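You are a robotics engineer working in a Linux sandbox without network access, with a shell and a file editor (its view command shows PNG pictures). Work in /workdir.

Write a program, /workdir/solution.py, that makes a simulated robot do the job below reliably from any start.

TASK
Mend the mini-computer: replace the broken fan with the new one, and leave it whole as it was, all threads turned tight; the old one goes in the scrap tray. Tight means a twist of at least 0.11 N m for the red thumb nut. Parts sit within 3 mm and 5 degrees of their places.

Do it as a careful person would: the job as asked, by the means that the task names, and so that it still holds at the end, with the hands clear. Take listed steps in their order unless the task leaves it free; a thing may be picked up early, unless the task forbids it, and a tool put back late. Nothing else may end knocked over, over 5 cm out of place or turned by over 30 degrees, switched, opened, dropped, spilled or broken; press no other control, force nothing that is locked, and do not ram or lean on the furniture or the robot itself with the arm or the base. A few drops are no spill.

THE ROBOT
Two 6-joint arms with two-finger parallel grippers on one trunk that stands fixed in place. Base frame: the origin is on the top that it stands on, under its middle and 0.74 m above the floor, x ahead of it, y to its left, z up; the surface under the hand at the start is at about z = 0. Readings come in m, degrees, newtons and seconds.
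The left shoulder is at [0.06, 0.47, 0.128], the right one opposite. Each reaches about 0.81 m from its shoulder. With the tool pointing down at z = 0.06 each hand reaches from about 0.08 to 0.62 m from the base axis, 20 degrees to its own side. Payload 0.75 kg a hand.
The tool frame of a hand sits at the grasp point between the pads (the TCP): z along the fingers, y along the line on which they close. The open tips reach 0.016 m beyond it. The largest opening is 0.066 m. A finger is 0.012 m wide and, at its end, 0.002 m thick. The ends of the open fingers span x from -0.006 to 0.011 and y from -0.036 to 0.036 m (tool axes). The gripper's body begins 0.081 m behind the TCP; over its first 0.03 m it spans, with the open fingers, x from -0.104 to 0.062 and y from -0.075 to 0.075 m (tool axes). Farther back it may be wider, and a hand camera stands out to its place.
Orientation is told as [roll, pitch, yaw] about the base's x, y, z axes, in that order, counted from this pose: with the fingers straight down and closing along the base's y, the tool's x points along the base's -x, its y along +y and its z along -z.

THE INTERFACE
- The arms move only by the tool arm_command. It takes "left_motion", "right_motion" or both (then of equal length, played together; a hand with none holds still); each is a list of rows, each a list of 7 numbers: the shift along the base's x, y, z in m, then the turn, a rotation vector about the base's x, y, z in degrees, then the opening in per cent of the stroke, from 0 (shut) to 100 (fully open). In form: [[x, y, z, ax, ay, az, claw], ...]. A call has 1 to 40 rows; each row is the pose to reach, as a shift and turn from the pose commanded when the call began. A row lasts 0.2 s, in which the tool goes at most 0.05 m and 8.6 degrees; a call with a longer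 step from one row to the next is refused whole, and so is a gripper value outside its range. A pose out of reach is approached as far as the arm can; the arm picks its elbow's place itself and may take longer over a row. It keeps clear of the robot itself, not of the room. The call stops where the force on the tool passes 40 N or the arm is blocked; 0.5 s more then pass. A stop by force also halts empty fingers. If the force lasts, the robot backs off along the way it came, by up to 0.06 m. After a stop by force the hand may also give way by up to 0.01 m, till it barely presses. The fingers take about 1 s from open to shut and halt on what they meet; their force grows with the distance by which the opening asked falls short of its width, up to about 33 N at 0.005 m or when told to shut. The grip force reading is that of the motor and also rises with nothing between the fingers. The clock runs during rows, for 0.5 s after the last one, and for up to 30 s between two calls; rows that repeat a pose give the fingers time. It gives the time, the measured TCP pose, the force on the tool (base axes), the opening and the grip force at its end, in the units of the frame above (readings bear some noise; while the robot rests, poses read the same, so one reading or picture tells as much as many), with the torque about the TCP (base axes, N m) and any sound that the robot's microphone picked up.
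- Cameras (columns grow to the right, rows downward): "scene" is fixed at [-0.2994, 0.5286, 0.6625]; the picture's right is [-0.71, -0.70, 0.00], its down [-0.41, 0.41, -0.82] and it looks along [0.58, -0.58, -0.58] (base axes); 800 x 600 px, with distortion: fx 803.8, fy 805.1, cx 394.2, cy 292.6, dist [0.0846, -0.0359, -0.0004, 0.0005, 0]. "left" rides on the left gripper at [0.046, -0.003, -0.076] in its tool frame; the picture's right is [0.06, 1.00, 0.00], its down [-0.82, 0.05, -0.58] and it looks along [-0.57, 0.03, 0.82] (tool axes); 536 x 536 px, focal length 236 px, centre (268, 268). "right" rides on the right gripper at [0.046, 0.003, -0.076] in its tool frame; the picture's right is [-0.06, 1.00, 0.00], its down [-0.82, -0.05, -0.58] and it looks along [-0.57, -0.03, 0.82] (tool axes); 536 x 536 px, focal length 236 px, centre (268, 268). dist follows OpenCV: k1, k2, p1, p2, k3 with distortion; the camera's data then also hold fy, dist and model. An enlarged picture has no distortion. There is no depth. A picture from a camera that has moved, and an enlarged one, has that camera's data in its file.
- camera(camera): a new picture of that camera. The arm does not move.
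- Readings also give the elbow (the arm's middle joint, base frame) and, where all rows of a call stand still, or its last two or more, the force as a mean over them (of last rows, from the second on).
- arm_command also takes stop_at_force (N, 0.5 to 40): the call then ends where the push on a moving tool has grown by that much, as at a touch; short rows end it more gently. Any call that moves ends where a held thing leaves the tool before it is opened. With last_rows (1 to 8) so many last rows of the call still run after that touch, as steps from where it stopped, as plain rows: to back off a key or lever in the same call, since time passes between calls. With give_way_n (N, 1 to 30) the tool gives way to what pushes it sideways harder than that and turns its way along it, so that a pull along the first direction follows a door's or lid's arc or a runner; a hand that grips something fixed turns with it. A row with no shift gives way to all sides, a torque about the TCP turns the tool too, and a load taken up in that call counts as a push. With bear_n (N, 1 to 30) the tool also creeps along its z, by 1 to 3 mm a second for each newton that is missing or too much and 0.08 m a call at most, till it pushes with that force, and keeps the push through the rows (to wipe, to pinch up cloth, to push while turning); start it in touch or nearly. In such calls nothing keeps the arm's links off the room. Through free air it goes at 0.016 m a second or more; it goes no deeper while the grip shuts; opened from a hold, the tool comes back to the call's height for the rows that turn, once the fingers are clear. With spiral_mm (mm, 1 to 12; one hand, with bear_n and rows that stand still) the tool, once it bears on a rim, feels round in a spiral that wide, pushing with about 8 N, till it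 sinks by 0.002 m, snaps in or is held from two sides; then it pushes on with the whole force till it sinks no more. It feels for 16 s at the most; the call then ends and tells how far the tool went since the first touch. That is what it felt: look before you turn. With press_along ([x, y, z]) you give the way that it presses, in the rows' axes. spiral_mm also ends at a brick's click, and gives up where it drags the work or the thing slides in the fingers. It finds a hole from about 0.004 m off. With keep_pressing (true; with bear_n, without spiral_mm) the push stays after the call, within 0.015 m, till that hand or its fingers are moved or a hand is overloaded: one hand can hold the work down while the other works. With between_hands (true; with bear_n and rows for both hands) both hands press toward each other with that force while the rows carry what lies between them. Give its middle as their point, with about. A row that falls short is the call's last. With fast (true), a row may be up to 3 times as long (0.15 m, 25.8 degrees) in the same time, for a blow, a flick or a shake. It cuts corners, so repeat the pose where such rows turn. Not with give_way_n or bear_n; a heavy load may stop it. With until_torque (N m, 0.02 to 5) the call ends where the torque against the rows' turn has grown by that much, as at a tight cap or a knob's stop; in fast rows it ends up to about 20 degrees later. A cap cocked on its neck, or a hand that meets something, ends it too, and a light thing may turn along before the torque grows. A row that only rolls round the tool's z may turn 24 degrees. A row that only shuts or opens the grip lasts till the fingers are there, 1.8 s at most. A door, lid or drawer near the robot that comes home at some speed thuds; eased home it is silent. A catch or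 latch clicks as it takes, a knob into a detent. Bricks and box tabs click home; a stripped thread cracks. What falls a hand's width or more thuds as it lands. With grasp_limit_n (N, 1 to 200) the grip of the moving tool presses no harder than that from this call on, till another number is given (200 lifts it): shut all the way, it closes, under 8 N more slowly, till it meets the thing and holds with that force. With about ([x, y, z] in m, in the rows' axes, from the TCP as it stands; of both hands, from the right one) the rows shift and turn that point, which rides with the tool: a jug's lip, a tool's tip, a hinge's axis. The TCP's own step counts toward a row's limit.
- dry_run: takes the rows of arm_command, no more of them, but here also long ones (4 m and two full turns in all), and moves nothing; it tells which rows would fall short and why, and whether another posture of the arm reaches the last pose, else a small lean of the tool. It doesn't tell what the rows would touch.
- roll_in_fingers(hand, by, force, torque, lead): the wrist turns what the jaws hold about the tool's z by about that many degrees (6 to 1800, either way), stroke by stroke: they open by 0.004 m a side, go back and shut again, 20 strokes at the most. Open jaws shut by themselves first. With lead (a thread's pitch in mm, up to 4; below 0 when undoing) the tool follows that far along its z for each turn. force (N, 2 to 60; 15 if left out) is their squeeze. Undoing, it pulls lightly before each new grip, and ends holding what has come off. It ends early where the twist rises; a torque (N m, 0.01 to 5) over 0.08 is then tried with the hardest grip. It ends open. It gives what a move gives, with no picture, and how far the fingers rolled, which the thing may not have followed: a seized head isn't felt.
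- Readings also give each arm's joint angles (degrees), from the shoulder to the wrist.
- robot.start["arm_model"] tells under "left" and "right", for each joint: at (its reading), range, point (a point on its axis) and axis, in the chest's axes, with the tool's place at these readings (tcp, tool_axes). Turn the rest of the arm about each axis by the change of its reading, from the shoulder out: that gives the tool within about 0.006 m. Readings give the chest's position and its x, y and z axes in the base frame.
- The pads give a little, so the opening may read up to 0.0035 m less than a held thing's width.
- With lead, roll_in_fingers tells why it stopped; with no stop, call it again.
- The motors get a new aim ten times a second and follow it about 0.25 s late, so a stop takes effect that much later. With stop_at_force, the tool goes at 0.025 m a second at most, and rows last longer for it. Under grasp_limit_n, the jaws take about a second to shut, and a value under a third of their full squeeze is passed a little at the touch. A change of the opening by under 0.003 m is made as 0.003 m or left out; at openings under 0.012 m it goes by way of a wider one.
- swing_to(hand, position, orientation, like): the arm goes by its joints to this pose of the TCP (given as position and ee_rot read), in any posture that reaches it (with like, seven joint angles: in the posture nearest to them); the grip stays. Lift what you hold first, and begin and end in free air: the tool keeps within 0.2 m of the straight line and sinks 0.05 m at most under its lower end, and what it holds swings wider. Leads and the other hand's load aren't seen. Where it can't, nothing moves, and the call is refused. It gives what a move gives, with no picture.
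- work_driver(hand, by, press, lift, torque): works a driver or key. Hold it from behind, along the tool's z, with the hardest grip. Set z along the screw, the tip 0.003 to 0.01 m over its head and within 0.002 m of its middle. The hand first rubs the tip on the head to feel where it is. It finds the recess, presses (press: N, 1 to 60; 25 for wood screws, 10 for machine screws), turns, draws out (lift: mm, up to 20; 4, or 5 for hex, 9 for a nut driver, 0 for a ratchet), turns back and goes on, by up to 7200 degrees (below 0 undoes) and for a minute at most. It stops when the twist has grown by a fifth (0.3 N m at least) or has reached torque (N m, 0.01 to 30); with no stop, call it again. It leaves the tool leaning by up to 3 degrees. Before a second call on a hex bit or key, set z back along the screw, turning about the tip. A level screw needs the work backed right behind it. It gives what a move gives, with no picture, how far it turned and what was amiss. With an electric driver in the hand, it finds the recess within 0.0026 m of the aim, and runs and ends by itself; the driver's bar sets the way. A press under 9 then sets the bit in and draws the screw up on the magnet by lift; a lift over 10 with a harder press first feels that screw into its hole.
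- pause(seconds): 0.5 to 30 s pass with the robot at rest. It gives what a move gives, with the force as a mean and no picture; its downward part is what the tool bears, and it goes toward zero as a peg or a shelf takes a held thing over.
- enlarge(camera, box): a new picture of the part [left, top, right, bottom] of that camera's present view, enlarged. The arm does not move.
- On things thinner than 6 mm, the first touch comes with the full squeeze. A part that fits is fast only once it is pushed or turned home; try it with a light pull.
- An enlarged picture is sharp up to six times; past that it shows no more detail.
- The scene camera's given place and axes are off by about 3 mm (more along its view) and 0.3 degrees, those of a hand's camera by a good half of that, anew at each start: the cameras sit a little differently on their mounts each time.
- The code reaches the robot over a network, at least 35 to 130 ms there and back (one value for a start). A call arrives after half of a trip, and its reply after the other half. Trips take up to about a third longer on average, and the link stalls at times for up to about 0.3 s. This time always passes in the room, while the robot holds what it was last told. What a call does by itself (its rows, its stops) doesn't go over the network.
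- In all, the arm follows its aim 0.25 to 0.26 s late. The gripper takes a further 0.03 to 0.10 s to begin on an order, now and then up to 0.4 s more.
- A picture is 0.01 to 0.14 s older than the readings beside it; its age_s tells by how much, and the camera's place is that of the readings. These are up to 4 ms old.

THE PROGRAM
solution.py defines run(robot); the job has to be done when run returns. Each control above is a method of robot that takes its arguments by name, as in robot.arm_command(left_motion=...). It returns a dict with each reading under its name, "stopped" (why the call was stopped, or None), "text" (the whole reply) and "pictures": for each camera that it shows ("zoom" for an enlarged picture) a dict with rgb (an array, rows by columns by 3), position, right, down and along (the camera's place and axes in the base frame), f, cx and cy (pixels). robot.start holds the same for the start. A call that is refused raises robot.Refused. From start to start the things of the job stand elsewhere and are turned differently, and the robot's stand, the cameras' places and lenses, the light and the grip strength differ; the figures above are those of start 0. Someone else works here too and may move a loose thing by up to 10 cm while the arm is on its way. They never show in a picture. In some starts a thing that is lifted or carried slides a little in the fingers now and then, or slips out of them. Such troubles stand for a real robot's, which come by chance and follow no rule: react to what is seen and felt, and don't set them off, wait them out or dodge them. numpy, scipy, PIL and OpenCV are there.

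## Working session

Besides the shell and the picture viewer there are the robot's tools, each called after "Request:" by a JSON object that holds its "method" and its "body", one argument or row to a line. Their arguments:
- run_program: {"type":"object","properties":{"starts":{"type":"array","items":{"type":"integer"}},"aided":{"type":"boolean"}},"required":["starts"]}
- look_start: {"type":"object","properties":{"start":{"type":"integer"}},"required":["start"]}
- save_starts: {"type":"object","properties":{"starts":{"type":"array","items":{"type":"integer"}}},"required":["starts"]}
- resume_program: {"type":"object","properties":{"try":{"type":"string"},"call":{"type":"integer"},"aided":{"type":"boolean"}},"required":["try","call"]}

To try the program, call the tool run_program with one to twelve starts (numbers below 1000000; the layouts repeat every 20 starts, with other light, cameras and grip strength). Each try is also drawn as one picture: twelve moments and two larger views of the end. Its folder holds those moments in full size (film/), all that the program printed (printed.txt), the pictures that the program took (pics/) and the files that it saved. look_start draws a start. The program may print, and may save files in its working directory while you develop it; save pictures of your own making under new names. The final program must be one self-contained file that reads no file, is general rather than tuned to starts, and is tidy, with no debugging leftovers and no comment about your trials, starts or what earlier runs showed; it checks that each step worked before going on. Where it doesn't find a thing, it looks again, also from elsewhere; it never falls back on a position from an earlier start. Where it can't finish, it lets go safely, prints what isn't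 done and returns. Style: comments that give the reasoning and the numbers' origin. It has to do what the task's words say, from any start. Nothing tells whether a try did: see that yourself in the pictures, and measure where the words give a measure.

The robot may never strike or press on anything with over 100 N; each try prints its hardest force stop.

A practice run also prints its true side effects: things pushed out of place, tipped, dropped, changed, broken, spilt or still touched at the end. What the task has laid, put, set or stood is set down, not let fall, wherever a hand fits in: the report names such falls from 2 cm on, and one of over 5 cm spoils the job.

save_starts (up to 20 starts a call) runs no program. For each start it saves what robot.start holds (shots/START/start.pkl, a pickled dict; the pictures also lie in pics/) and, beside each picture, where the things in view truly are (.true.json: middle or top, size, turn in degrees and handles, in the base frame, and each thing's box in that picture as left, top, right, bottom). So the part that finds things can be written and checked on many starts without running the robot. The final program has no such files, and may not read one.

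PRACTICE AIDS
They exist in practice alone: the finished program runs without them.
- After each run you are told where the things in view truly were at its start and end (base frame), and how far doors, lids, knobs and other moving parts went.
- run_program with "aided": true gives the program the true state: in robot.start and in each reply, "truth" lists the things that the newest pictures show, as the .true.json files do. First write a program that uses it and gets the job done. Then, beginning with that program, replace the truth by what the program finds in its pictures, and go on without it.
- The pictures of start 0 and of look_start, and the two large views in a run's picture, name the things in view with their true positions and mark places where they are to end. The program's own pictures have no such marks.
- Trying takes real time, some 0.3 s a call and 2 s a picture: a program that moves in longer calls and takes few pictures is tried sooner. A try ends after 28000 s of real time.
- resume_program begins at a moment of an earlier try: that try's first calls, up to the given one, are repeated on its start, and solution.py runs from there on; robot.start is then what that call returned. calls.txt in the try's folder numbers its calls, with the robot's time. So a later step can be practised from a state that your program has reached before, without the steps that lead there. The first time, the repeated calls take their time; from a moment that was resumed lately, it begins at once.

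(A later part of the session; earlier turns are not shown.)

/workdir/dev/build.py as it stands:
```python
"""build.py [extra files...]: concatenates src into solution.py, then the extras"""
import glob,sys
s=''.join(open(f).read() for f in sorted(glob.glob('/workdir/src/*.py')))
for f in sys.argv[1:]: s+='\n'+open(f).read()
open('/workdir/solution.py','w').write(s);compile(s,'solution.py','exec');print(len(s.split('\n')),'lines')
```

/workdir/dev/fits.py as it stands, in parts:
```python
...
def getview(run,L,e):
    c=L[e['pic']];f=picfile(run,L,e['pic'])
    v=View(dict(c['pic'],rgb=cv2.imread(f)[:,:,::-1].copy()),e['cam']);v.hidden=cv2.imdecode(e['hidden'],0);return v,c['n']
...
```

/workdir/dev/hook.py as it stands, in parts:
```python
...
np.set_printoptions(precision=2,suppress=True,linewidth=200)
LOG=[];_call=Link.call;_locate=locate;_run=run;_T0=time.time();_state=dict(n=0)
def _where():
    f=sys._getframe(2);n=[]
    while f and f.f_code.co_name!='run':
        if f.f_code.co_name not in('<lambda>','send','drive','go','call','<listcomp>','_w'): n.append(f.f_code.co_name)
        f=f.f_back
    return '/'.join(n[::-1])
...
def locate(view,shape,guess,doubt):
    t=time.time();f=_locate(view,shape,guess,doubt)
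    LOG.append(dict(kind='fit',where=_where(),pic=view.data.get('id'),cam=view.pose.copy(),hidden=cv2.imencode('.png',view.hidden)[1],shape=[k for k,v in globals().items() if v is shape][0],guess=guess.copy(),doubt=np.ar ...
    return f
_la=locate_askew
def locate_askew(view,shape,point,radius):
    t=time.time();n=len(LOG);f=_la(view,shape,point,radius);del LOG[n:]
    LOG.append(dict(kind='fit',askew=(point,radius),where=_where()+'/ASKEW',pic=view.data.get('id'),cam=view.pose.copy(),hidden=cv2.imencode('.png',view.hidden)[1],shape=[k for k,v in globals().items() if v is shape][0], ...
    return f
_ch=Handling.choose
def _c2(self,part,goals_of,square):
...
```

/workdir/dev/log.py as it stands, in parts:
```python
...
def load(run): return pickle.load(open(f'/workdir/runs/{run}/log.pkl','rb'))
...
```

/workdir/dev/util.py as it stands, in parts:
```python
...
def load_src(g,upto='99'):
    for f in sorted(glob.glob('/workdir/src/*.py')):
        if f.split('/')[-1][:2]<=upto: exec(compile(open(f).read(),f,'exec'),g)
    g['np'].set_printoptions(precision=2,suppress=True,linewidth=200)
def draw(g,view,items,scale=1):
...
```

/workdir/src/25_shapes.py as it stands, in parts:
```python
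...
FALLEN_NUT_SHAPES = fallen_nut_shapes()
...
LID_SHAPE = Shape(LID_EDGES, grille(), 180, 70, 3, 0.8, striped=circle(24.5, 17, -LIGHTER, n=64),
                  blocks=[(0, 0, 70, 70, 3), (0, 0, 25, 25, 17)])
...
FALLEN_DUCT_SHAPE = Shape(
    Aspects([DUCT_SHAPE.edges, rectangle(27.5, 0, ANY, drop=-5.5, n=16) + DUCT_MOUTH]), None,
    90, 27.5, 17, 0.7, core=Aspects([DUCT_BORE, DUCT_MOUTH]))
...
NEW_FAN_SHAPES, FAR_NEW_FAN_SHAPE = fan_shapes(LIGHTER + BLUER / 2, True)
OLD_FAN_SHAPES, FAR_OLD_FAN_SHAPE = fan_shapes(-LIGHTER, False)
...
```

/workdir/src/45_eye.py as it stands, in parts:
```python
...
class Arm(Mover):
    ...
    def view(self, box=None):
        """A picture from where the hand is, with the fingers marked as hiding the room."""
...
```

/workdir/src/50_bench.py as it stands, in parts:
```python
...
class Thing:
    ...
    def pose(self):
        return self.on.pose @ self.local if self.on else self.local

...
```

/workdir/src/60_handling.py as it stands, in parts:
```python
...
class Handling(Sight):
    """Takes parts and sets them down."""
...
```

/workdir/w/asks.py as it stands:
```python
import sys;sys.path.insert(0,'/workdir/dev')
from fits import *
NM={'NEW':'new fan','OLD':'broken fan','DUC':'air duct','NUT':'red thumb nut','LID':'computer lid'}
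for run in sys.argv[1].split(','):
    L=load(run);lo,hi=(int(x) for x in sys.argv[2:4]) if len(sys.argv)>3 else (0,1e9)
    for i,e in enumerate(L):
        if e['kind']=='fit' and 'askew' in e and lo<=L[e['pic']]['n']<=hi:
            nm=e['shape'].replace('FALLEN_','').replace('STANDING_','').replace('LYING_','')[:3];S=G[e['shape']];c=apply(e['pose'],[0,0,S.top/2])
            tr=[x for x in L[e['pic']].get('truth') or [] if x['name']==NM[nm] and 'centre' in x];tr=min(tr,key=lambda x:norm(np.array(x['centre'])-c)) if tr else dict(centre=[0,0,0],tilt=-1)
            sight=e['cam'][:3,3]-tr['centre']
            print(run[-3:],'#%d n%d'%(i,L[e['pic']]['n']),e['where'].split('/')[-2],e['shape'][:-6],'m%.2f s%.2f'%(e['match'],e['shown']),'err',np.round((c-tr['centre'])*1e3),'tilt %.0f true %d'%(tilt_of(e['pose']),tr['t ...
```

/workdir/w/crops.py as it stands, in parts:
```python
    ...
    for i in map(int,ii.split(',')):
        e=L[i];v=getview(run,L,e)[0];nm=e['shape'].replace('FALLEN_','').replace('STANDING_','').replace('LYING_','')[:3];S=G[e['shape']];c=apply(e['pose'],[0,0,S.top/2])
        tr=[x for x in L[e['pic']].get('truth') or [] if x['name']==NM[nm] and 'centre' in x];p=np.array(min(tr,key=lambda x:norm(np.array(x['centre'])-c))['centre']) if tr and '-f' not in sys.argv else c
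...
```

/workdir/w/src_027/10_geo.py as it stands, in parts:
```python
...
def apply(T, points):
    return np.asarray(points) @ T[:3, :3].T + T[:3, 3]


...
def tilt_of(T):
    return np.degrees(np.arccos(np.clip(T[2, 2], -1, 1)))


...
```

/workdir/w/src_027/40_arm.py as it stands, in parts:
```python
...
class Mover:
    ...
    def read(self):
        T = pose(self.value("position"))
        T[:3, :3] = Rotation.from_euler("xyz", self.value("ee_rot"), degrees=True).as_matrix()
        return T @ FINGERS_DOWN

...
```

```bash
cd /workdir && export OMP_NUM_THREADS=1 OPENBLAS_NUM_THREADS=1 && cat > dev/alias.py <<'E'
NEW_FAN_SHAPE,FALLEN_NEW_FAN_SHAPE,EDGE_NEW_FAN_SHAPE=NEW_FAN_SHAPES
OLD_FAN_SHAPE,FALLEN_OLD_FAN_SHAPE,EDGE_OLD_FAN_SHAPE=OLD_FAN_SHAPES
STANDING_NUT_SHAPE,FLIPPED_NUT_SHAPE,LYING_NUT_SHAPE=FALLEN_NUT_SHAPES
E
python3 - <<'E'
s=open('dev/util.py').read()
s=s.replace("    g['np'].set_printoptions","    exec(open('/workdir/dev/alias.py').read(),g)\n    g['np'].set_printoptions");open('dev/util.py','w').write(s)
s=open('dev/hook.py').read()
s=s.replace("LOG=[];_call",open('dev/alias.py').read()+"LOG=[];_call")
s=s.replace("""    t=time.time();f=_locate(view,shape,guess,doubt)
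""","""    t=time.time();f=_locate(view,shape,guess,doubt)
    if 'support' in _where(): return f
""")
s=s.replace("""del LOG[n:]
    LOG.append(dict(kind='fit',askew=(point,radius),where=_where()+'/ASKEW',pic=view.data.get('id'),cam=view.pose.copy(),""","""del LOG[n:]
    C=_state['job'].case.pose if _where().endswith('hunt') else np.eye(4);point=apply(C,point)
    LOG.append(dict(kind='fit',askew=(point,radius),where=_where()+'/ASKEW',pic=view.data.get('id'),cam=C@view.pose,""")
s=s.replace("guess=pose(point),doubt=None,pose=f.pose.copy()","guess=pose(point),doubt=None,pose=C@f.pose")
s=s.replace("_ch=Handling.choose","""_su=support
def support(views,shape,T):
    r=_su(views,shape,T);LOG.append(dict(kind='note',where=_where(),text='support %s tilt %.0f %s'%([k for k,v in globals().items() if v is shape][0],tilt_of(r[1]),r[0])));return r
_ch=Handling.choose""")
open('dev/hook.py','w').write(s)
for f in('w/asks.py','w/crops.py'):
    s=open(f).read().replace(".replace('LYING_','')",".replace('LYING_','').replace('EDGE_','').replace('FLIPPED_','')");open(f,'w').write(s)
E
cat > w/hunts.py <<'E'
"""hunts.py run:n0-n1 ...: replays the views of logged hunts"""
import sys;sys.path.insert(0,'/workdir/dev')
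from fits import *
import time
from multiprocessing import Pool
cv2.setNumThreads(1)
NM={'NEW':('new fan',NEW_FAN_SHAPES[1:]),'OLD':('broken fan',OLD_FAN_SHAPES[1:]),'DUC':('air duct',[FALLEN_DUCT_SHAPE]),'NUT':('red thumb nut',FALLEN_NUT_SHAPES),'LID':('computer lid',[LID_SHAPE])}
def name(S): return [k for k,v in G.items() if v is S and k.endswith('_SHAPE')][0][:-6]
def job(a):
    run,r=a.split(':');lo,hi=map(int,r.split('-'));L=load(run);E={}
    for e in L:
        if e['kind']=='fit' and 'askew' in e and 'hunt' in e['where'] and lo<=L[e['pic']]['n']<=hi: E[e['pic']]=e
    views,guesses,out=[],[],[a];t=time.time()
    for e in E.values():
        nm=[k for k in NM if k in e['shape']][0];tn,SS=NM[nm];v=getview(run,L,e)[0];views.append(v);point,radius=e['askew'];txt=[]
        tr=[x for x in L[e['pic']].get('truth') or [] if x['name']==tn and 'centre' in x];tr=min(tr,key=lambda x:norm(np.array(x['centre'])-point)) if tr else dict(centre=[0,0,0],tilt=-1)
        def d(T,S): return '%s t%.0f'%(np.round((apply(T,[0,0,S.top/2])-tr['centre'])*1e3).astype(int),tilt_of(T))
        for S in SS:
            f=locate_askew(v,S,point,radius);txt.append('%s m%.2f %s'%(name(S)[:6],f.match,d(f.pose,S)))
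            if f.match>S.least and -.015<apply(f.pose,S.body)[:,2].min()<.065: guesses.append((S,f.pose))
        out.append('   n%d true t%d | '%(L[e['pic']]['n'],tr['tilt'])+' | '.join(txt))
    R=sorted([(*support(views,*g),g[0]) for g in guesses],key=lambda x:-x[0].sum())
    for s,T,S in R[:5]: out.append('      -> %s %s %s'%(name(S),s,d(T,S)))
    print('\n'.join(out),'\n   %.0f s'%(time.time()-t),flush=True)
Pool(2).map(job,sys.argv[1:],1)
E
timeout 570 python3 w/hunts.py 027_start205:686-701 027_start205:738-751 027_start207:588-601 027_start207:394-409 027_start200:160-170 027_start208:606-613 027_start208:634-641 027_start209:197-204 027_start207:998-1005 027_start205:342-349
```

```text
027_start205:686-701
   n686 true t90 | FALLEN m0.36 [-77 -34  42] t82 | EDGE_N m0.39 [-25 102  40] t88
   n690 true t90 | FALLEN m0.20 [  5  15 -23] t82 | EDGE_N m0.32 [1 5 0] t89
   n694 true t90 | FALLEN m0.23 [-118   66  -32] t10 | EDGE_N m0.46 [-22  84  40] t88
   n698 true t90 | FALLEN m0.34 [8 2 4] t89 | EDGE_N m0.84 [8 2 3] t89
   n701 true t90 | FALLEN m0.15 [ 36  37 -27] t30 | EDGE_N m0.66 [ 1 12 -1] t91
      -> EDGE_NEW_FAN [1.2  0.92 0.59 0.48 0.46] [8 2 3] t89
      -> EDGE_NEW_FAN [1.2  0.92 0.55 0.46 0.42] [8 2 3] t89 
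   151 s
027_start205:738-751
   n738 true t90 | FALLEN m0.26 [ -7  21 -11] t52 | EDGE_N m0.57 [1 4 0] t91
   n741 true t90 | FALLEN m0.24 [-63 -20  -6] t50 | EDGE_N m0.35 [-75  72 -17] t92
   n744 true t90 | FALLEN m0.31 [-75 -25   7] t104 | EDGE_N m0.49 [ 25  -1 -21] t91
   n747 true t90 | FALLEN m0.28 [-130  -67  -20] t121 | EDGE_N m0.31 [ 5 -4 12] t91
   n751 true t90 | FALLEN m0.31 [-133  -56   18] t43 | EDGE_N m0.36 [-38 -14 -14] t86 
   288 s
027_start207:588-601
   n588 true t90 | FALLEN m0.15 [-3 13 -8] t74 | EDGE_N m0.37 [ 7  3 -1] t90
   n591 true t90 | FALLEN m0.18 [24 76  4] t9 | EDGE_N m0.34 [ 7  3 -1] t90
   n594 true t90 | FALLEN m0.17 [12 93 13] t1 | EDGE_N m0.92 [3 3 3] t90
   n597 true t90 | FALLEN m0.34 [115  -1  34] t71 | EDGE_N m0.96 [ 3  6 -2] t90
   n601 true t90 | FALLEN m0.18 [ 37 -18  -2] t64 | EDGE_N m0.90 [12  0 -3] t89
      -> EDGE_NEW_FAN [1.37 1.33 1.28 0.48 0.48] [ 6  3 -1] t90
      -> EDGE_NEW_FAN [1.37 1.33 1.28 0.49 0.47] [ 6  3 -1] t90
      -> EDGE_NEW_FAN [1.37 1.31 1.28 0.5  0.47] [6 3 0] t90 
   186 s
027_start200:160-170
   n163 true t0 | STANDI m0.00 [ 104 -125    5] t0 | FLIPPE m0.00 [ 186 -129    5] t180 | LYING_ m0.00 [ 70 -31   5] t90
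   n167 true t0 | STANDI m0.65 [-2  3  4] t2 | FLIPPE m0.55 [-3  3  6] t177 | LYING_ m0.62 [0 6 8] t92
   n170 true t0 | STANDI m0.68 [ 1 -9 -6] t2 | FLIPPE m0.47 [ 0 -8 -1] t178 | LYING_ m0.54 [-3 -5  3] t87
      -> STANDING_NUT [0.97 0.97 0.16] [-1 -3 -2] t2
      -> STANDING_NUT [1.01 0.88 0.14] [-3 -1  2] t2
      -> LYING_NUT [0.89 0.71 0.12] [0 6 8] t92 
   57 s
027_start208:606-613
   n606 true t0 | STANDI m0.90 [ 3  1 -3] t1 | FLIPPE m0.71 [ 4  1 -1] t178 | LYING_ m0.70 [ 1 -1  1] t91
   n610 true t0 | STANDI m0.79 [0 5 6] t3 | FLIPPE m0.68 [ 4 10 17] t177 | LYING_ m0.64 [-1  4  7] t89
   n613 true t0 | STANDI m0.84 [-6 -3 -6] t4 | FLIPPE m0.69 [-5 -4 -5] t176 | LYING_ m0.69 [-7 -3 -2] t89
      -> STANDING_NUT [1.27 1.15 0.97] [-1 -2 -6] t1
      -> STANDING_NUT [1.2  1.18 0.94] [ 0 -2 -7] t5
      -> STANDING_NUT [1.15 1.08 1.06] [-2 -1 -3] t2
      -> FLIPPED_NUT [1.01 0.94 0.81] [ 0 -2 -4] t175
      -> FLIPPED_NUT [0.99 0.92 0.81] [-1 -2 -3] t177 
   62 s
027_start207:394-409
   n394 true t0 | FALLEN m0.94 [4 3 0] t2 | EDGE_O m0.59 [-2 44 -6] t88
   n398 true t0 | FALLEN m0.94 [4 2 0] t1 | EDGE_O m0.51 [ 52 -44   1] t87
   n402 true t0 | FALLEN m0.48 [ 23  22 -21] t107 | EDGE_O m0.51 [ 51  87 -35] t93
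   n406 true t0 | FALLEN m0.88 [1 3 0] t0 | EDGE_O m0.28 [ 74  -9 -25] t86
   n409 true t0 | FALLEN m0.87 [4 2 3] t0 | EDGE_O m0.50 [ 87 -30 -33] t93
      -> FALLEN_OLD_FAN [1.33 1.3  1.26 1.23 1.19] [4 2 1] t2
      -> FALLEN_OLD_FAN [1.32 1.3  1.26 1.2  1.19] [4 2 1] t2
      -> FALLEN_OLD_FAN [1.31 1.31 1.26 1.22 1.18] [4 2 1] t2
      -> FALLEN_OLD_FAN [1.32 1.3  1.25 1.22 1.18] [4 2 1] t2 
   182 s
027_start208:634-641
   n634 true t0 | STANDI m0.91 [ 2  5 -5] t1 | FLIPPE m0.66 [ 2  5 -2] t177 | LYING_ m0.62 [2 0 6] t86
   n638 true t0 | STANDI m0.69 [-3 -3  4] t4 | FLIPPE m0.66 [-5  5 18] t177 | LYING_ m0.64 [-4  4 16] t87
   n641 true t0 | STANDI m0.90 [ 2 -2 -4] t0 | FLIPPE m0.73 [ 2 -2 -1] t178 | LYING_ m0.74 [ 0 -2  0] t91
      -> STANDING_NUT [1.3  1.29 0.97] [ 3  2 -5] t1
      -> STANDING_NUT [1.3  1.24 0.97] [ 2  2 -4] t0
      -> STANDING_NUT [1.22 1.18 0.99] [ 2  1 -3] t2
      -> FLIPPED_NUT [0.97 0.97 0.92] [-2 -1  8] t178
      -> FLIPPED_NUT [1.04 0.9  0.81] [ 2  2 -2] t178 
   70 s
027_start209:197-204
   n197 true t0 | STANDI m0.94 [-2 10 -1] t2 | FLIPPE m0.71 [-3  9  4] t178 | LYING_ m0.75 [-4  7  4] t92
   n201 true t0 | STANDI m0.73 [-1 -5 -6] t2 | FLIPPE m0.65 [ 9  8 19] t177 | LYING_ m0.64 [5 3 9] t87
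   n204 true t0 | STANDI m0.87 [0 7 5] t6 | FLIPPE m0.76 [-1  7  8] t174 | LYING_ m0.64 [-3  8 11] t86
      -> STANDING_NUT [1.34 1.22 0.94] [0 7 0] t2
      -> STANDING_NUT [1.29 1.18 1.04] [-1  7  1] t0
      -> STANDING_NUT [1.23 1.22 1.01] [-1  7  1] t7
      -> FLIPPED_NUT [1.11 0.99 0.9 ] [-1  7  4] t173
      -> FLIPPED_NUT [1.04 1.01 0.78] [-1  7  3] t177 
   66 s
```

```bash
cd /workdir && python3 dev/build.py dev/hook.py
```

```text
2129 lines
```

Request:
{"method": "run_program", "body": {
  "starts": [212,213,214,215,216,217,218,219,208,211,207,203],
  "aided": true
}}

```text
start 212: the program ran to its end; ended at 1030 s after 621 calls; force stops 1, the hardest at 40 N; side effects: none; picture: runs/028_start212/film.png
truly, at the start (base frame, m): mini-computer middle [0.322, 0.097, 0.027], turned -102.0 degrees; air duct middle [0.322, 0.097, 0.041], turned -102.0 degrees; computer lid middle [0.322, 0.097, 0.051], turned -102.0 degrees; new fan middle [0.158, 0.002, 0.006], turned 57.0 degrees; red thumb nut middle [0.277, 0.166, 0.052], turned -102.0 degrees; red thumb nut middle [0.367, 0.028, 0.052], turned -102.0 degrees; broken fan middle [0.322, 0.097, 0.03], turned -102.0 degrees; scrap tray top [0.329, -0.126, 0.004], turned -170.0 degrees; scrap tray middle [0.329, -0.126, 0.013], turned -170.0 degrees; hard drive middle [0.305, -0.234, 0.058], turned -90.0 degrees; repair leaflet middle [0.569, 0.058, 0.133], turned -82.0 degrees; server fan middle [0.405, -0.253, 0.048], turned -90.0 degrees; hard drive middle [0.305, -0.278, 0.058], turned -90.0 degrees; hard drive middle [0.305, -0.322, 0.058], turned -90.0 degrees; drive holder middle [0.317, -0.3, 0.012], turned -90.0 degrees; controller card middle [0.211, -0.3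, 0.037], turned -90.0 degrees
truly, at the end (base frame, m): mini-computer middle [0.32, 0.099, 0.027], turned -102.0 degrees; air duct middle [0.457, 0.39, 0.009], turned -103.0 degrees; computer lid middle [0.305, 0.386, 0.009], turned -104.0 degrees; new fan middle [0.184, -0.013, 0.006], turned -167.0 degrees; red thumb nut middle [0.303, 0.26, 0.007], turned -141.0 degrees; red thumb nut middle [0.226, -0.009, 0.007], turned -117.0 degrees; broken fan middle [0.329, -0.126, 0.01], turned 10.0 degrees; scrap tray top [0.329, -0.126, 0.004], turned -170.0 degrees; hard drive middle [0.305, -0.366, 0.058], turned -90.0 degrees; hard drive middle [0.305, -0.322, 0.058], turned -90.0 degrees; dust screen middle [0.405, -0.347, 0.056], turned -90.0 degrees; server frame middle [0.33, -0.505, 0.068], turned -90.0 degrees; hard drive middle [0.305, -0.278, 0.058], turned -90.0 degrees; controller card middle [0.211, -0.3, 0.037], turned -90.0 degrees; drive comb middle [0.2, -0.475, 0.008], turned -90.0 degrees; hard drive middle [0.305, -0.234, 0.058], turned -90.0 degrees
While taking off the second nut: the thumb nut isn't where it was.
While taking off the second nut: the thumb nut isn't where it was.
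While fitting the new fan: the new fan slipped out of the fingers.
While fitting the new fan: a pose is out of the left arm's reach.
While clearing up: the left arm was stopped (stopped in row 12 (left hand): the force on the tool passed its limit at 40 N (the readings are from after the stop); the commanded pose is now the measured one).
While clearing up: a pose is out of the left arm's reach.
While clearing up: a pose is out of the left arm's reach.
While clearing up: a pose is out of the left arm's reach.
While clearing up: a pose is out of the left arm's reach.
While clearing up: a pose is out of the left arm's reach.
While clearing up: a pose is out of the left arm's reach.
While clearing up: a pose is out of the left arm's reach.
While clearing up: a pose is out of the left arm's reach.
While clearing up: a pose is out of the left arm's reach.
While clearing up: a pose is out of the left arm's reach.
Not done: fitting the new fan, fitting the air duct, fitting the lid, tightening the first nut, tightening the second nut.
real 1861 s, fits 510 s

start 213: the program ran to its end; ended at 1254 s after 963 calls; force stops 0; side effects: none; picture: runs/028_start213/film.png
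truly, at the start (base frame, m): mini-computer middle [0.252, -0.011, 0.027], turned -73.0 degrees; air duct middle [0.252, -0.011, 0.041], turned -73.0 degrees; computer lid middle [0.252, -0.011, 0.051], turned -73.0 degrees; new fan middle [0.315, -0.155, 0.006], turned -10.0 degrees; red thumb nut middle [0.179, 0.028, 0.052], turned -73.0 degrees; red thumb nut middle [0.324, -0.049, 0.052], turned -73.0 degrees; broken fan middle [0.252, -0.011, 0.03], turned -73.0 degrees; scrap tray top [0.219, 0.189, 0.004], turned 166.0 degrees; hard drive middle [0.355, -0.284, 0.058], turned -90.0 degrees; hard drive middle [0.355, -0.328, 0.058], turned -90.0 degrees; server fan middle [0.455, -0.303, 0.048], turned -90.0 degrees; scrap tray middle [0.219, 0.189, 0.013], turned 166.0 degrees; hard drive middle [0.355, -0.372, 0.058], turned -90.0 degrees; controller card middle [0.261, -0.35, 0.037], turned -90.0 degrees; drive holder middle [0.368, -0.35, 0.012], turned -90.0 degrees; repair leaflet middle [0.612, 0.053, 0.133], turned -87.0 degrees
truly, at the end (base frame, m): mini-computer middle [0.248, -0.012, 0.027], turned -79.0 degrees; air duct middle [0.248, -0.012, 0.041], turned -79.0 degrees; computer lid middle [0.248, -0.011, 0.051], turned -80.0 degrees; new fan middle [0.248, -0.012, 0.03], turned 11.0 degrees; red thumb nut middle [0.181, 0.035, 0.052], turned 90.0 degrees; red thumb nut middle [0.316, -0.058, 0.052], turned -156.0 degrees; broken fan middle [0.218, 0.188, 0.01], turned -104.0 degrees; scrap tray top [0.219, 0.189, 0.004], turned 166.0 degrees; hard drive middle [0.355, -0.416, 0.058], turned -90.0 degrees; hard drive middle [0.355, -0.372, 0.058], turned -90.0 degrees; hard drive middle [0.355, -0.328, 0.058], turned -90.0 degrees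; controller card middle [0.261, -0.35, 0.037], turned -90.0 degrees; hard drive middle [0.355, -0.284, 0.058], turned -90.0 degrees; dust screen middle [0.455, -0.397, 0.056], turned -90.0 degrees; drive comb middle [0.25, -0.525, 0.008], turned -90.0 degrees; drive holder middle [0.368, -0.35, 0.012], turned -90.0 degrees
While fitting the lid: the lid slipped out of the fingers.
The fan is replaced.
real 2181 s, fits 389 s

start 214: the program ran to its end; ended at 1261 s after 922 calls; force stops 0; side effects: none; picture: runs/028_start214/film.png
truly, at the start (base frame, m): mini-computer middle [0.25, 0.075, 0.027], turned -24.0 degrees; air duct middle [0.25, 0.075, 0.041], turned -24.0 degrees; computer lid middle [0.25, 0.075, 0.051], turned -23.0 degrees; new fan middle [0.147, -0.116, 0.006], turned -122.0 degrees; red thumb nut middle [0.174, 0.045, 0.052], turned -24.0 degrees; red thumb nut middle [0.326, 0.105, 0.052], turned -24.0 degrees; broken fan middle [0.25, 0.075, 0.03], turned -24.0 degrees; scrap tray top [0.305, -0.115, 0.004], turned -70.0 degrees; hard drive middle [0.355, -0.234, 0.058], turned -90.0 degrees; scrap tray middle [0.305, -0.115, 0.013], turned -70.0 degrees; hard drive middle [0.355, -0.278, 0.058], turned -90.0 degrees; server fan middle [0.455, -0.253, 0.048], turned -90.0 degrees; hard drive middle [0.355, -0.322, 0.058], turned -90.0 degrees; controller card middle [0.261, -0.3, 0.037], turned -90.0 degrees; repair leaflet middle [0.612, 0.181, 0.133], turned -99.0 degrees; drive holder middle [0.367, -0.3, 0.012], turned -90.0 degrees
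truly, at the end (base frame, m): mini-computer middle [0.248, 0.08, 0.027], turned -24.0 degrees; air duct middle [0.248, 0.079, 0.041], turned -24.0 degrees; computer lid middle [0.249, 0.079, 0.051], turned -24.0 degrees; new fan middle [0.248, 0.08, 0.03], turned 156.0 degrees; red thumb nut middle [0.171, 0.051, 0.052], turned 166.0 degrees; red thumb nut middle [0.325, 0.109, 0.052], turned -98.0 degrees; broken fan middle [0.308, -0.116, 0.01], turned -160.0 degrees; scrap tray top [0.306, -0.117, 0.004], turned -70.0 degrees; hard drive middle [0.355, -0.366, 0.058], turned -90.0 degrees; hard drive middle [0.355, -0.322, 0.058], turned -90.0 degrees; controller card middle [0.261, -0.3, 0.037], turned -90.0 degrees; hard drive middle [0.355, -0.278, 0.058], turned -90.0 degrees; drive comb middle [0.25, -0.475, 0.008], turned -90.0 degrees; server frame middle [0.38, -0.505, 0.068], turned -90.0 degrees; dust screen middle [0.455, -0.347, 0.056], turned -90.0 degrees; hard drive middle [0.355, -0.234, 0.058], turned -90.0 degrees
While scrapping the broken fan: the broken fan slipped out of the fingers.
While clearing up: the right arm was stopped (stopped in row 1 (right hand): the held thing left the tool; the commanded pose is now the measured one).
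The fan is replaced.
real 2238 s, fits 630 s

start 215: the program ran to its end; ended at 1117 s after 957 calls; force stops 0; side effects: none; picture: runs/028_start215/film.png
truly, at the start (base frame, m): mini-computer middle [0.312, 0.121, 0.027], turned -177.0 degrees; air duct middle [0.312, 0.121, 0.041], turned -177.0 degrees; computer lid middle [0.312, 0.121, 0.051], turned -177.0 degrees; new fan middle [0.287, -0.036, 0.006], turned 123.0 degrees; red thumb nut middle [0.367, 0.183, 0.052], turned -177.0 degrees; red thumb nut middle [0.258, 0.06, 0.052], turned -177.0 degrees; broken fan middle [0.312, 0.121, 0.03], turned -177.0 degrees; scrap tray top [0.449, -0.056, 0.004], turned -19.0 degrees; hard drive middle [0.355, -0.184, 0.058], turned -90.0 degrees; hard drive middle [0.355, -0.228, 0.058], turned -90.0 degrees; scrap tray middle [0.449, -0.056, 0.013], turned -19.0 degrees; server fan middle [0.455, -0.203, 0.048], turned -90.0 degrees; hard drive middle [0.355, -0.272, 0.058], turned -90.0 degrees; controller card middle [0.261, -0.25, 0.037], turned -90.0 degrees; drive holder middle [0.368, -0.25, 0.012], turned -90.0 degrees; dust screen middle [0.455, -0.297, 0.056], turned -90.0 degrees
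truly, at the end (base frame, m): mini-computer middle [0.307, 0.127, 0.027], turned -177.0 degrees; air duct middle [0.307, 0.127, 0.041], turned -178.0 degrees; computer lid middle [0.308, 0.127, 0.051], turned -178.0 degrees; new fan middle [0.307, 0.127, 0.03], turned 93.0 degrees; red thumb nut middle [0.363, 0.188, 0.052], turned 155.0 degrees; red thumb nut middle [0.252, 0.067, 0.052], turned 81.0 degrees; broken fan middle [0.452, -0.056, 0.01], turned 71.0 degrees; scrap tray top [0.449, -0.056, 0.004], turned -19.0 degrees; hard drive middle [0.355, -0.316, 0.058], turned -90.0 degrees; server frame middle [0.38, -0.455, 0.068], turned -90.0 degrees; drive comb middle [0.25, -0.425, 0.008], turned -90.0 degrees; hard drive middle [0.355, -0.272, 0.058], turned -90.0 degrees; controller card middle [0.261, -0.25, 0.037], turned -90.0 degrees; hard drive middle [0.355, -0.228, 0.058], turned -90.0 degrees; dust screen middle [0.455, -0.297, 0.056], turned -90.0 degrees; drive holder middle [0.368, -0.25, 0.012], turned -90.0 degrees
While tightening the first nut: the case isn't where it was.
The fan is replaced.
real 1930 s, fits 227 s

start 216: the program ran to its end; ended at 1273 s after 986 calls; force stops 0; side effects: none; picture: runs/028_start216/film.png
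truly, at the start (base frame, m): mini-computer middle [0.338, 0.148, 0.027], turned -51.0 degrees; air duct middle [0.338, 0.148, 0.041], turned -51.0 degrees; computer lid middle [0.338, 0.148, 0.051], turned -51.0 degrees; new fan middle [0.137, -0.166, 0.006], turned 85.0 degrees; red thumb nut middle [0.256, 0.156, 0.052], turned -51.0 degrees; red thumb nut middle [0.42, 0.14, 0.052], turned -51.0 degrees; broken fan middle [0.338, 0.148, 0.03], turned -51.0 degrees; scrap tray top [0.332, -0.161, 0.004], turned 108.0 degrees; scrap tray middle [0.332, -0.161, 0.013], turned 108.0 degrees; repair leaflet middle [0.602, -0.039, 0.133], turned -93.0 degrees; hard drive middle [0.355, -0.334, 0.058], turned -90.0 degrees; hard drive middle [0.355, -0.378, 0.058], turned -90.0 degrees; server fan middle [0.455, -0.353, 0.048], turned -90.0 degrees; controller card middle [0.261, -0.4, 0.037], turned -90.0 degrees; hard drive middle [0.355, -0.422, 0.058], turned -90.0 degrees; drive holder middle [0.367, -0.4, 0.012], turned -90.0 degrees
truly, at the end (base frame, m): mini-computer middle [0.334, 0.152, 0.027], turned -54.0 degrees; air duct middle [0.334, 0.152, 0.041], turned -54.0 degrees; computer lid middle [0.335, 0.152, 0.051], turned -54.0 degrees; new fan middle [0.334, 0.152, 0.03], turned 126.0 degrees; red thumb nut middle [0.253, 0.164, 0.052], turned 86.0 degrees; red thumb nut middle [0.416, 0.14, 0.052], turned 119.0 degrees; broken fan middle [0.333, -0.159, 0.01], turned -71.0 degrees; scrap tray top [0.332, -0.161, 0.004], turned 108.0 degrees; hard drive middle [0.355, -0.422, 0.058], turned -90.0 degrees; hard drive middle [0.355, -0.466, 0.058], turned -90.0 degrees; hard drive middle [0.355, -0.378, 0.058], turned -90.0 degrees; controller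 card middle [0.261, -0.4, 0.037], turned -90.0 degrees; hard drive middle [0.355, -0.334, 0.058], turned -90.0 degrees; dust screen middle [0.455, -0.447, 0.056], turned -90.0 degrees; drive holder middle [0.367, -0.4, 0.012], turned -90.0 degrees; server fan middle [0.455, -0.353, 0.048], turned -90.0 degrees
While fitting the new fan: the new fan slipped out of the fingers.
The fan is replaced.
real 2057 s, fits 315 s

start 217: the program ran to its end; ended at 1101 s after 900 calls; force stops 0; side effects: none; picture: runs/028_start217/film.png
truly, at the start (base frame, m): mini-computer middle [0.355, 0.061, 0.027], turned -55.0 degrees; air duct middle [0.355, 0.061, 0.041], turned -55.0 degrees; computer lid middle [0.355, 0.061, 0.051], turned -55.0 degrees; new fan middle [0.135, -0.068, 0.006], turned -49.0 degrees; red thumb nut middle [0.274, 0.075, 0.052], turned -55.0 degrees; red thumb nut middle [0.436, 0.047, 0.052], turned -55.0 degrees; broken fan middle [0.355, 0.061, 0.03], turned -55.0 degrees; scrap tray top [0.377, -0.146, 0.004], turned 163.0 degrees; hard drive middle [0.305, -0.284, 0.058], turned -90.0 degrees; scrap tray middle [0.377, -0.146, 0.013], turned 163.0 degrees; hard drive middle [0.305, -0.328, 0.058], turned -90.0 degrees; server fan middle [0.405, -0.303, 0.048], turned -90.0 degrees; controller card middle [0.211, -0.35, 0.037], turned -90.0 degrees; hard drive middle [0.305, -0.372, 0.058], turned -90.0 degrees; repair leaflet middle [0.575, 0.09, 0.133], turned -93.0 degrees; drive holder middle [0.318, -0.35, 0.012], turned -90.0 degrees
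truly, at the end (base frame, m): mini-computer middle [0.353, 0.074, 0.027], turned -49.0 degrees; air duct middle [0.354, 0.074, 0.041], turned -49.0 degrees; computer lid middle [0.353, 0.073, 0.051], turned -49.0 degrees; new fan middle [0.353, 0.074, 0.03], turned -49.0 degrees; red thumb nut middle [0.271, 0.079, 0.052], turned 115.0 degrees; red thumb nut middle [0.435, 0.069, 0.052], turned -157.0 degrees; broken fan middle [0.378, -0.147, 0.01], turned -17.0 degrees; scrap tray top [0.378, -0.145, 0.004], turned 163.0 degrees; hard drive middle [0.305, -0.416, 0.058], turned -90.0 degrees; hard drive middle [0.305, -0.372, 0.058], turned -90.0 degrees; hard drive middle [0.305, -0.328, 0.058], turned -90.0 degrees; dust screen middle [0.405, -0.397, 0.056], turned -90.0 degrees; hard drive middle [0.305, -0.284, 0.058], turned -90.0 degrees; controller card middle [0.211, -0.35, 0.037], turned -90.0 degrees; drive holder middle [0.318, -0.35, 0.012], turned -90.0 degrees; server fan middle [0.405, -0.303, 0.048], turned -90.0 degrees
The fan is replaced.
real 1837 s, fits 242 s

start 218: the program ran to its end; ended at 1324 s after 1039 calls; force stops 0; side effects: none; picture: runs/028_start218/film.png
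truly, at the start (base frame, m): mini-computer middle [0.374, -0.028, 0.027], turned -27.0 degrees; air duct middle [0.374, -0.028, 0.041], turned -27.0 degrees; computer lid middle [0.374, -0.028, 0.051], turned -27.0 degrees; new fan middle [0.203, -0.094, 0.006], turned -29.0 degrees; red thumb nut middle [0.296, -0.052, 0.052], turned -27.0 degrees; red thumb nut middle [0.452, -0.003, 0.052], turned -27.0 degrees; broken fan middle [0.374, -0.028, 0.03], turned -27.0 degrees; scrap tray top [0.362, -0.229, 0.004], turned 95.0 degrees; hard drive middle [0.355, -0.334, 0.058], turned -90.0 degrees; scrap tray middle [0.362, -0.229, 0.013], turned 95.0 degrees; hard drive middle [0.355, -0.378, 0.058], turned -90.0 degrees; repair leaflet middle [0.61, -0.036, 0.133], turned -93.0 degrees; controller card middle [0.261, -0.4, 0.037], turned -90.0 degrees; hard drive middle [0.355, -0.422, 0.058], turned -90.0 degrees; server fan middle [0.455, -0.353, 0.048], turned -90.0 degrees; drive holder middle [0.368, -0.4, 0.012], turned -90.0 degrees
truly, at the end (base frame, m): mini-computer middle [0.378, -0.036, 0.027], turned -29.0 degrees; air duct middle [0.377, -0.036, 0.041], turned -29.0 degrees; computer lid middle [0.378, -0.037, 0.051], turned -29.0 degrees; new fan middle [0.378, -0.036, 0.03], turned -29.0 degrees; red thumb nut middle [0.299, -0.059, 0.052], turned 180.0 degrees; red thumb nut middle [0.456, -0.013, 0.052], turned -93.0 degrees; broken fan middle [0.362, -0.23, 0.01], turned -85.0 degrees; scrap tray top [0.362, -0.229, 0.004], turned 95.0 degrees; hard drive middle [0.355, -0.422, 0.058], turned -90.0 degrees; hard drive middle [0.355, -0.466, 0.058], turned -90.0 degrees; hard drive middle [0.355, -0.378, 0.058], turned -90.0 degrees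; controller card middle [0.261, -0.4, 0.037], turned -90.0 degrees; hard drive middle [0.355, -0.334, 0.058], turned -90.0 degrees; dust screen middle [0.455, -0.447, 0.056], turned -90.0 degrees; drive holder middle [0.368, -0.4, 0.012], turned -90.0 degrees; server fan middle [0.455, -0.353, 0.048], turned -90.0 degrees
The fan is replaced.
real 2197 s, fits 353 s

start 219: the program ran to its end; ended at 1065 s after 881 calls; force stops 0; side effects: none; picture: runs/028_start219/film.png
truly, at the start (base frame, m): mini-computer middle [0.438, 0.241, 0.027], turned -101.0 degrees; air duct middle [0.438, 0.241, 0.041], turned -101.0 degrees; computer lid middle [0.438, 0.241, 0.051], turned -101.0 degrees; new fan middle [0.16, 0.009, 0.006], turned -52.0 degrees; red thumb nut middle [0.392, 0.309, 0.052], turned -101.0 degrees; red thumb nut middle [0.483, 0.173, 0.052], turned -101.0 degrees; broken fan middle [0.438, 0.241, 0.03], turned -101.0 degrees; scrap tray top [0.304, -0.064, 0.004], turned 77.0 degrees; server frame middle [0.38, -0.455, 0.068], turned -90.0 degrees; hard drive middle [0.355, -0.316, 0.058], turned -90.0 degrees; dust screen middle [0.455, -0.297, 0.056], turned -90.0 degrees; front panel middle [0.412, -0.665, 0.064], turned -90.0 degrees; vented panel middle [0.449, -0.665, 0.064], turned -90.0 degrees; hard drive middle [0.355, -0.272, 0.058], turned -90.0 degrees; server leaflet middle [0.644, -0.395, 0.133], turned -90.0 degrees; hard drive middle [0.355, -0.228, 0.058], turned -90.0 degrees
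truly, at the end (base frame, m): mini-computer middle [0.432, 0.244, 0.027], turned -100.0 degrees; air duct middle [0.432, 0.244, 0.041], turned -100.0 degrees; computer lid middle [0.433, 0.243, 0.051], turned -100.0 degrees; new fan middle [0.432, 0.244, 0.03], turned -10.0 degrees; red thumb nut middle [0.385, 0.311, 0.052], turned -80.0 degrees; red thumb nut middle [0.479, 0.176, 0.052], turned 176.0 degrees; broken fan middle [0.3, -0.068, 0.01], turned 175.0 degrees; scrap tray top [0.303, -0.064, 0.004], turned 77.0 degrees; hard drive middle [0.355, -0.316, 0.058], turned -90.0 degrees; server frame middle [0.38, -0.455, 0.068], turned -90.0 degrees; drive comb middle [0.25, -0.425, 0.008], turned -90.0 degrees; hard drive middle [0.355, -0.272, 0.058], turned -90.0 degrees; controller card middle [0.261, -0.25, 0.037], turned -90.0 degrees; hard drive middle [0.355, -0.228, 0.058], turned -90.0 degrees; dust screen middle [0.455, -0.297, 0.056], turned -90.0 degrees; drive holder middle [0.367, -0.25, 0.012], turned -90.0 degrees
While scrapping the broken fan: the broken fan slipped out of the fingers.
The fan is replaced.
real 1823 s, fits 272 s

start 208: the program ran to its end; ended at 1445 s after 1131 calls; force stops 0; side effects: none; picture: runs/028_start208/film.png
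truly, at the start (base frame, m): mini-computer middle [0.206, 0.099, 0.027], turned -94.0 degrees; air duct middle [0.206, 0.099, 0.041], turned -94.0 degrees; computer lid middle [0.206, 0.099, 0.051], turned -94.0 degrees; new fan middle [0.167, -0.115, 0.006], turned 160.0 degrees; red thumb nut middle [0.152, 0.16, 0.052], turned -94.0 degrees; red thumb nut middle [0.26, 0.037, 0.052], turned -94.0 degrees; broken fan middle [0.206, 0.099, 0.03], turned -94.0 degrees; scrap tray top [0.29, -0.205, 0.004], turned -23.0 degrees; repair leaflet middle [0.568, -0.074, 0.133], turned -83.0 degrees; scrap tray middle [0.29, -0.205, 0.013], turned -23.0 degrees; hard drive middle [0.305, -0.384, 0.058], turned -90.0 degrees; server fan middle [0.405, -0.403, 0.048], turned -90.0 degrees; hard drive middle [0.305, -0.428, 0.058], turned -90.0 degrees; hard drive middle [0.305, -0.472, 0.058], turned -90.0 degrees; drive holder middle [0.317, -0.45, 0.012], turned -90.0 degrees; controller card middle [0.211, -0.45, 0.037], turned -90.0 degrees
truly, at the end (base frame, m): mini-computer middle [0.202, 0.107, 0.027], turned -95.0 degrees; air duct middle [0.202, 0.106, 0.041], turned -96.0 degrees; computer lid middle [0.202, 0.107, 0.051], turned -95.0 degrees; new fan middle [0.202, 0.107, 0.03], turned 174.0 degrees; red thumb nut middle [0.15, 0.17, 0.052], turned 60.0 degrees; red thumb nut middle [0.254, 0.043, 0.052], turned 89.0 degrees; broken fan middle [0.293, -0.206, 0.01], turned -24.0 degrees; scrap tray top [0.29, -0.204, 0.004], turned -23.0 degrees; hard drive middle [0.305, -0.428, 0.058], turned -90.0 degrees; hard drive middle [0.305, -0.384, 0.058], turned -90.0 degrees; hard drive middle [0.305, -0.472, 0.058], turned -90.0 degrees; hard drive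 middle [0.305, -0.516, 0.058], turned -90.0 degrees; controller card middle [0.211, -0.45, 0.037], turned -90.0 degrees; server fan middle [0.405, -0.403, 0.048], turned -90.0 degrees; dust screen middle [0.405, -0.497, 0.056], turned -90.0 degrees; drive holder middle [0.317, -0.45, 0.012], turned -90.0 degrees
While scrapping the broken fan: the broken fan isn't where it was.
The fan is replaced.
real 2258 s, fits 431 s

start 211: the program ran to its end; ended at 1676 s after 1183 calls; force stops 0; side effects: none; picture: runs/028_start211/film.png
truly, at the start (base frame, m): mini-computer middle [0.365, 0.049, 0.027], turned -120.0 degrees; air duct middle [0.365, 0.049, 0.041], turned -120.0 degrees; computer lid middle [0.365, 0.049, 0.051], turned -120.0 degrees; new fan middle [0.193, -0.065, 0.006], turned 76.0 degrees; red thumb nut middle [0.344, 0.128, 0.052], turned -120.0 degrees; red thumb nut middle [0.386, -0.031, 0.052], turned -120.0 degrees; broken fan middle [0.365, 0.049, 0.03], turned -120.0 degrees; scrap tray top [0.387, -0.151, 0.004], turned 155.0 degrees; scrap tray middle [0.387, -0.151, 0.013], turned 155.0 degrees; hard drive middle [0.355, -0.284, 0.058], turned -90.0 degrees; hard drive middle [0.355, -0.328, 0.058], turned -90.0 degrees; server fan middle [0.455, -0.303, 0.048], turned -90.0 degrees; repair leaflet middle [0.603, -0.002, 0.133], turned -85.0 degrees; hard drive middle [0.355, -0.372, 0.058], turned -90.0 degrees; controller card middle [0.261, -0.35, 0.037], turned -90.0 degrees; drive holder middle [0.368, -0.35, 0.012], turned -90.0 degrees
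truly, at the end (base frame, m): mini-computer middle [0.363, 0.051, 0.027], turned -118.0 degrees; air duct middle [0.363, 0.051, 0.041], turned -118.0 degrees; computer lid middle [0.363, 0.051, 0.051], turned -117.0 degrees; new fan middle [0.363, 0.051, 0.03], turned 152.0 degrees; red thumb nut middle [0.339, 0.13, 0.052], turned -96.0 degrees; red thumb nut middle [0.393, -0.016, 0.053], turned 157.0 degrees; broken fan middle [0.376, -0.154, 0.01], turned 68.0 degrees; scrap tray top [0.383, -0.152, 0.004], turned 158.0 degrees; repair leaflet middle [0.626, -0.014, 0.133], turned -90.0 degrees; hard drive middle [0.355, -0.416, 0.058], turned -90.0 degrees; hard drive middle [0.355, -0.372, 0.058], turned -90.0 degrees; hard drive middle [0.355, -0.328, 0.058], turned -90.0 degrees; controller card middle [0.261, -0.35, 0.037], turned -90.0 degrees; scrap tray middle [0.383, -0.152, 0.013], turned 158.0 degrees; hard drive middle [0.355, -0.284, 0.058], turned -90.0 degrees; dust screen middle [0.455, -0.397, 0.056], turned -90.0 degrees
While taking off the second nut: the right arm was stopped (stopped in row 7 (right hand): the held thing left the tool; the commanded pose is now the measured one).
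While scrapping the broken fan: a pose is out of the left arm's reach.
While fitting the new fan: the new fan isn't between the fingers.
While tightening the second nut: the thumb nut isn't where it was.
While tightening the second nut: the left hand can't get at the thumb nut.
While tightening the second nut: the right hand can't get at the thumb nut.
While tightening the second nut: the thumb nut isn't where it was.
While clearing up: a pose is out of the left arm's reach.
While clearing up: a pose is out of the left arm's reach.
While clearing up: a pose is out of the left arm's reach.
While clearing up: a pose is out of the left arm's reach.
While clearing up: a pose is out of the left arm's reach.
While clearing up: a pose is out of the left arm's reach.
While clearing up: a pose is out of the left arm's reach.
While clearing up: a pose is out of the left arm's reach.
Not done: tightening the second nut.
real 2411 s, fits 422 s

start 207: the program ran to its end; ended at 1200 s after 877 calls; force stops 0; side effects: none; picture: runs/028_start207/film.png
truly, at the start (base frame, m): mini-computer middle [0.392, 0.151, 0.027], turned -82.0 degrees; air duct middle [0.392, 0.151, 0.041], turned -82.0 degrees; computer lid middle [0.392, 0.151, 0.051], turned -82.0 degrees; new fan middle [0.22, 0.07, 0.006], turned -144.0 degrees; red thumb nut middle [0.326, 0.2, 0.052], turned -82.0 degrees; red thumb nut middle [0.458, 0.102, 0.052], turned -82.0 degrees; broken fan middle [0.392, 0.151, 0.03], turned -82.0 degrees; scrap tray top [0.286, -0.106, 0.004], turned 31.0 degrees; scrap tray middle [0.286, -0.106, 0.013], turned 31.0 degrees; hard drive middle [0.355, -0.234, 0.058], turned -90.0 degrees; hard drive middle [0.355, -0.278, 0.058], turned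 -90.0 degrees; server fan middle [0.455, -0.253, 0.048], turned -90.0 degrees; hard drive middle [0.355, -0.322, 0.058], turned -90.0 degrees; controller card middle [0.261, -0.3, 0.037], turned -90.0 degrees; drive holder middle [0.368, -0.3, 0.012], turned -90.0 degrees; repair leaflet middle [0.65, 0.02, 0.133], turned -90.0 degrees
truly, at the end (base frame, m): mini-computer middle [0.391, 0.155, 0.027], turned -80.0 degrees; air duct middle [0.392, 0.155, 0.041], turned -80.0 degrees; computer lid middle [0.391, 0.155, 0.051], turned -80.0 degrees; new fan middle [0.391, 0.155, 0.03], turned -170.0 degrees; red thumb nut middle [0.324, 0.202, 0.052], turned 51.0 degrees; red thumb nut middle [0.458, 0.107, 0.052], turned -180.0 degrees; broken fan middle [0.288, -0.104, 0.01], turned 36.0 degrees; scrap tray top [0.286, -0.106, 0.004], turned 31.0 degrees; hard drive middle [0.355, -0.366, 0.058], turned -90.0 degrees; hard drive middle [0.355, -0.322, 0.058], turned -90.0 degrees; controller card middle [0.261, -0.3, 0.037], turned -90.0 degrees; hard drive middle [0.355, -0.278, 0.058], turned -90.0 degrees; drive comb middle [0.25, -0.475, 0.008], turned -90.0 degrees; server frame middle [0.38, -0.505, 0.068], turned -90.0 degrees; dust screen middle [0.455, -0.347, 0.056], turned -90.0 degrees; hard drive middle [0.355, -0.234, 0.058], turned -90.0 degrees
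While scrapping the broken fan: the broken fan slipped out of the fingers.
While scrapping the broken fan: the broken fan slipped out of the fingers.
The fan is replaced.
real 2075 s, fits 510 s

start 203: the program ran to its end; ended at 1072 s after 907 calls; force stops 0; side effects: none; picture: runs/028_start203/film.png
truly, at the start (base frame, m): mini-computer middle [0.41, 0.174, 0.027], turned -42.0 degrees; air duct middle [0.41, 0.174, 0.041], turned -42.0 degrees; computer lid middle [0.41, 0.174, 0.051], turned -42.0 degrees; new fan middle [0.249, 0.113, 0.006], turned 17.0 degrees; red thumb nut middle [0.328, 0.169, 0.052], turned -42.0 degrees; red thumb nut middle [0.492, 0.178, 0.052], turned -42.0 degrees; broken fan middle [0.41, 0.174, 0.03], turned -42.0 degrees; scrap tray top [0.339, -0.114, 0.004], turned 31.0 degrees; scrap tray middle [0.339, -0.114, 0.013], turned 31.0 degrees; hard drive middle [0.355, -0.234, 0.058], turned -90.0 degrees; hard drive middle [0.355, -0.278, 0.058], turned -90.0 degrees; server fan middle [0.455, -0.253, 0.048], turned -90.0 degrees; controller card middle [0.261, -0.3, 0.037], turned -90.0 degrees; hard drive middle [0.355, -0.322, 0.058], turned -90.0 degrees; repair leaflet middle [0.633, 0.028, 0.133], turned -90.0 degrees; drive holder middle [0.367, -0.3, 0.012], turned -90.0 degrees
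truly, at the end (base frame, m): mini-computer middle [0.407, 0.177, 0.027], turned -43.0 degrees; air duct middle [0.407, 0.177, 0.041], turned -43.0 degrees; computer lid middle [0.408, 0.177, 0.051], turned -43.0 degrees; new fan middle [0.407, 0.177, 0.03], turned 47.0 degrees; red thumb nut middle [0.325, 0.173, 0.052], turned 129.0 degrees; red thumb nut middle [0.489, 0.18, 0.052], turned -28.0 degrees; broken fan middle [0.338, -0.113, 0.01], turned -58.0 degrees; scrap tray top [0.34, -0.113, 0.004], turned 31.0 degrees; hard drive middle [0.355, -0.366, 0.058], turned -90.0 degrees; hard drive middle [0.355, -0.322, 0.058], turned -90.0 degrees; controller card middle [0.261, -0.3, 0.037], turned -90.0 degrees; drive comb middle [0.25, -0.475, 0.008], turned -90.0 degrees; hard drive middle [0.355, -0.278, 0.058], turned -90.0 degrees; server frame middle [0.38, -0.505, 0.068], turned -90.0 degrees; dust screen middle [0.455, -0.347, 0.056], turned -90.0 degrees; hard drive middle [0.355, -0.234, 0.058], turned -90.0 degrees
The fan is replaced.
real 1837 s, fits 271 s
```

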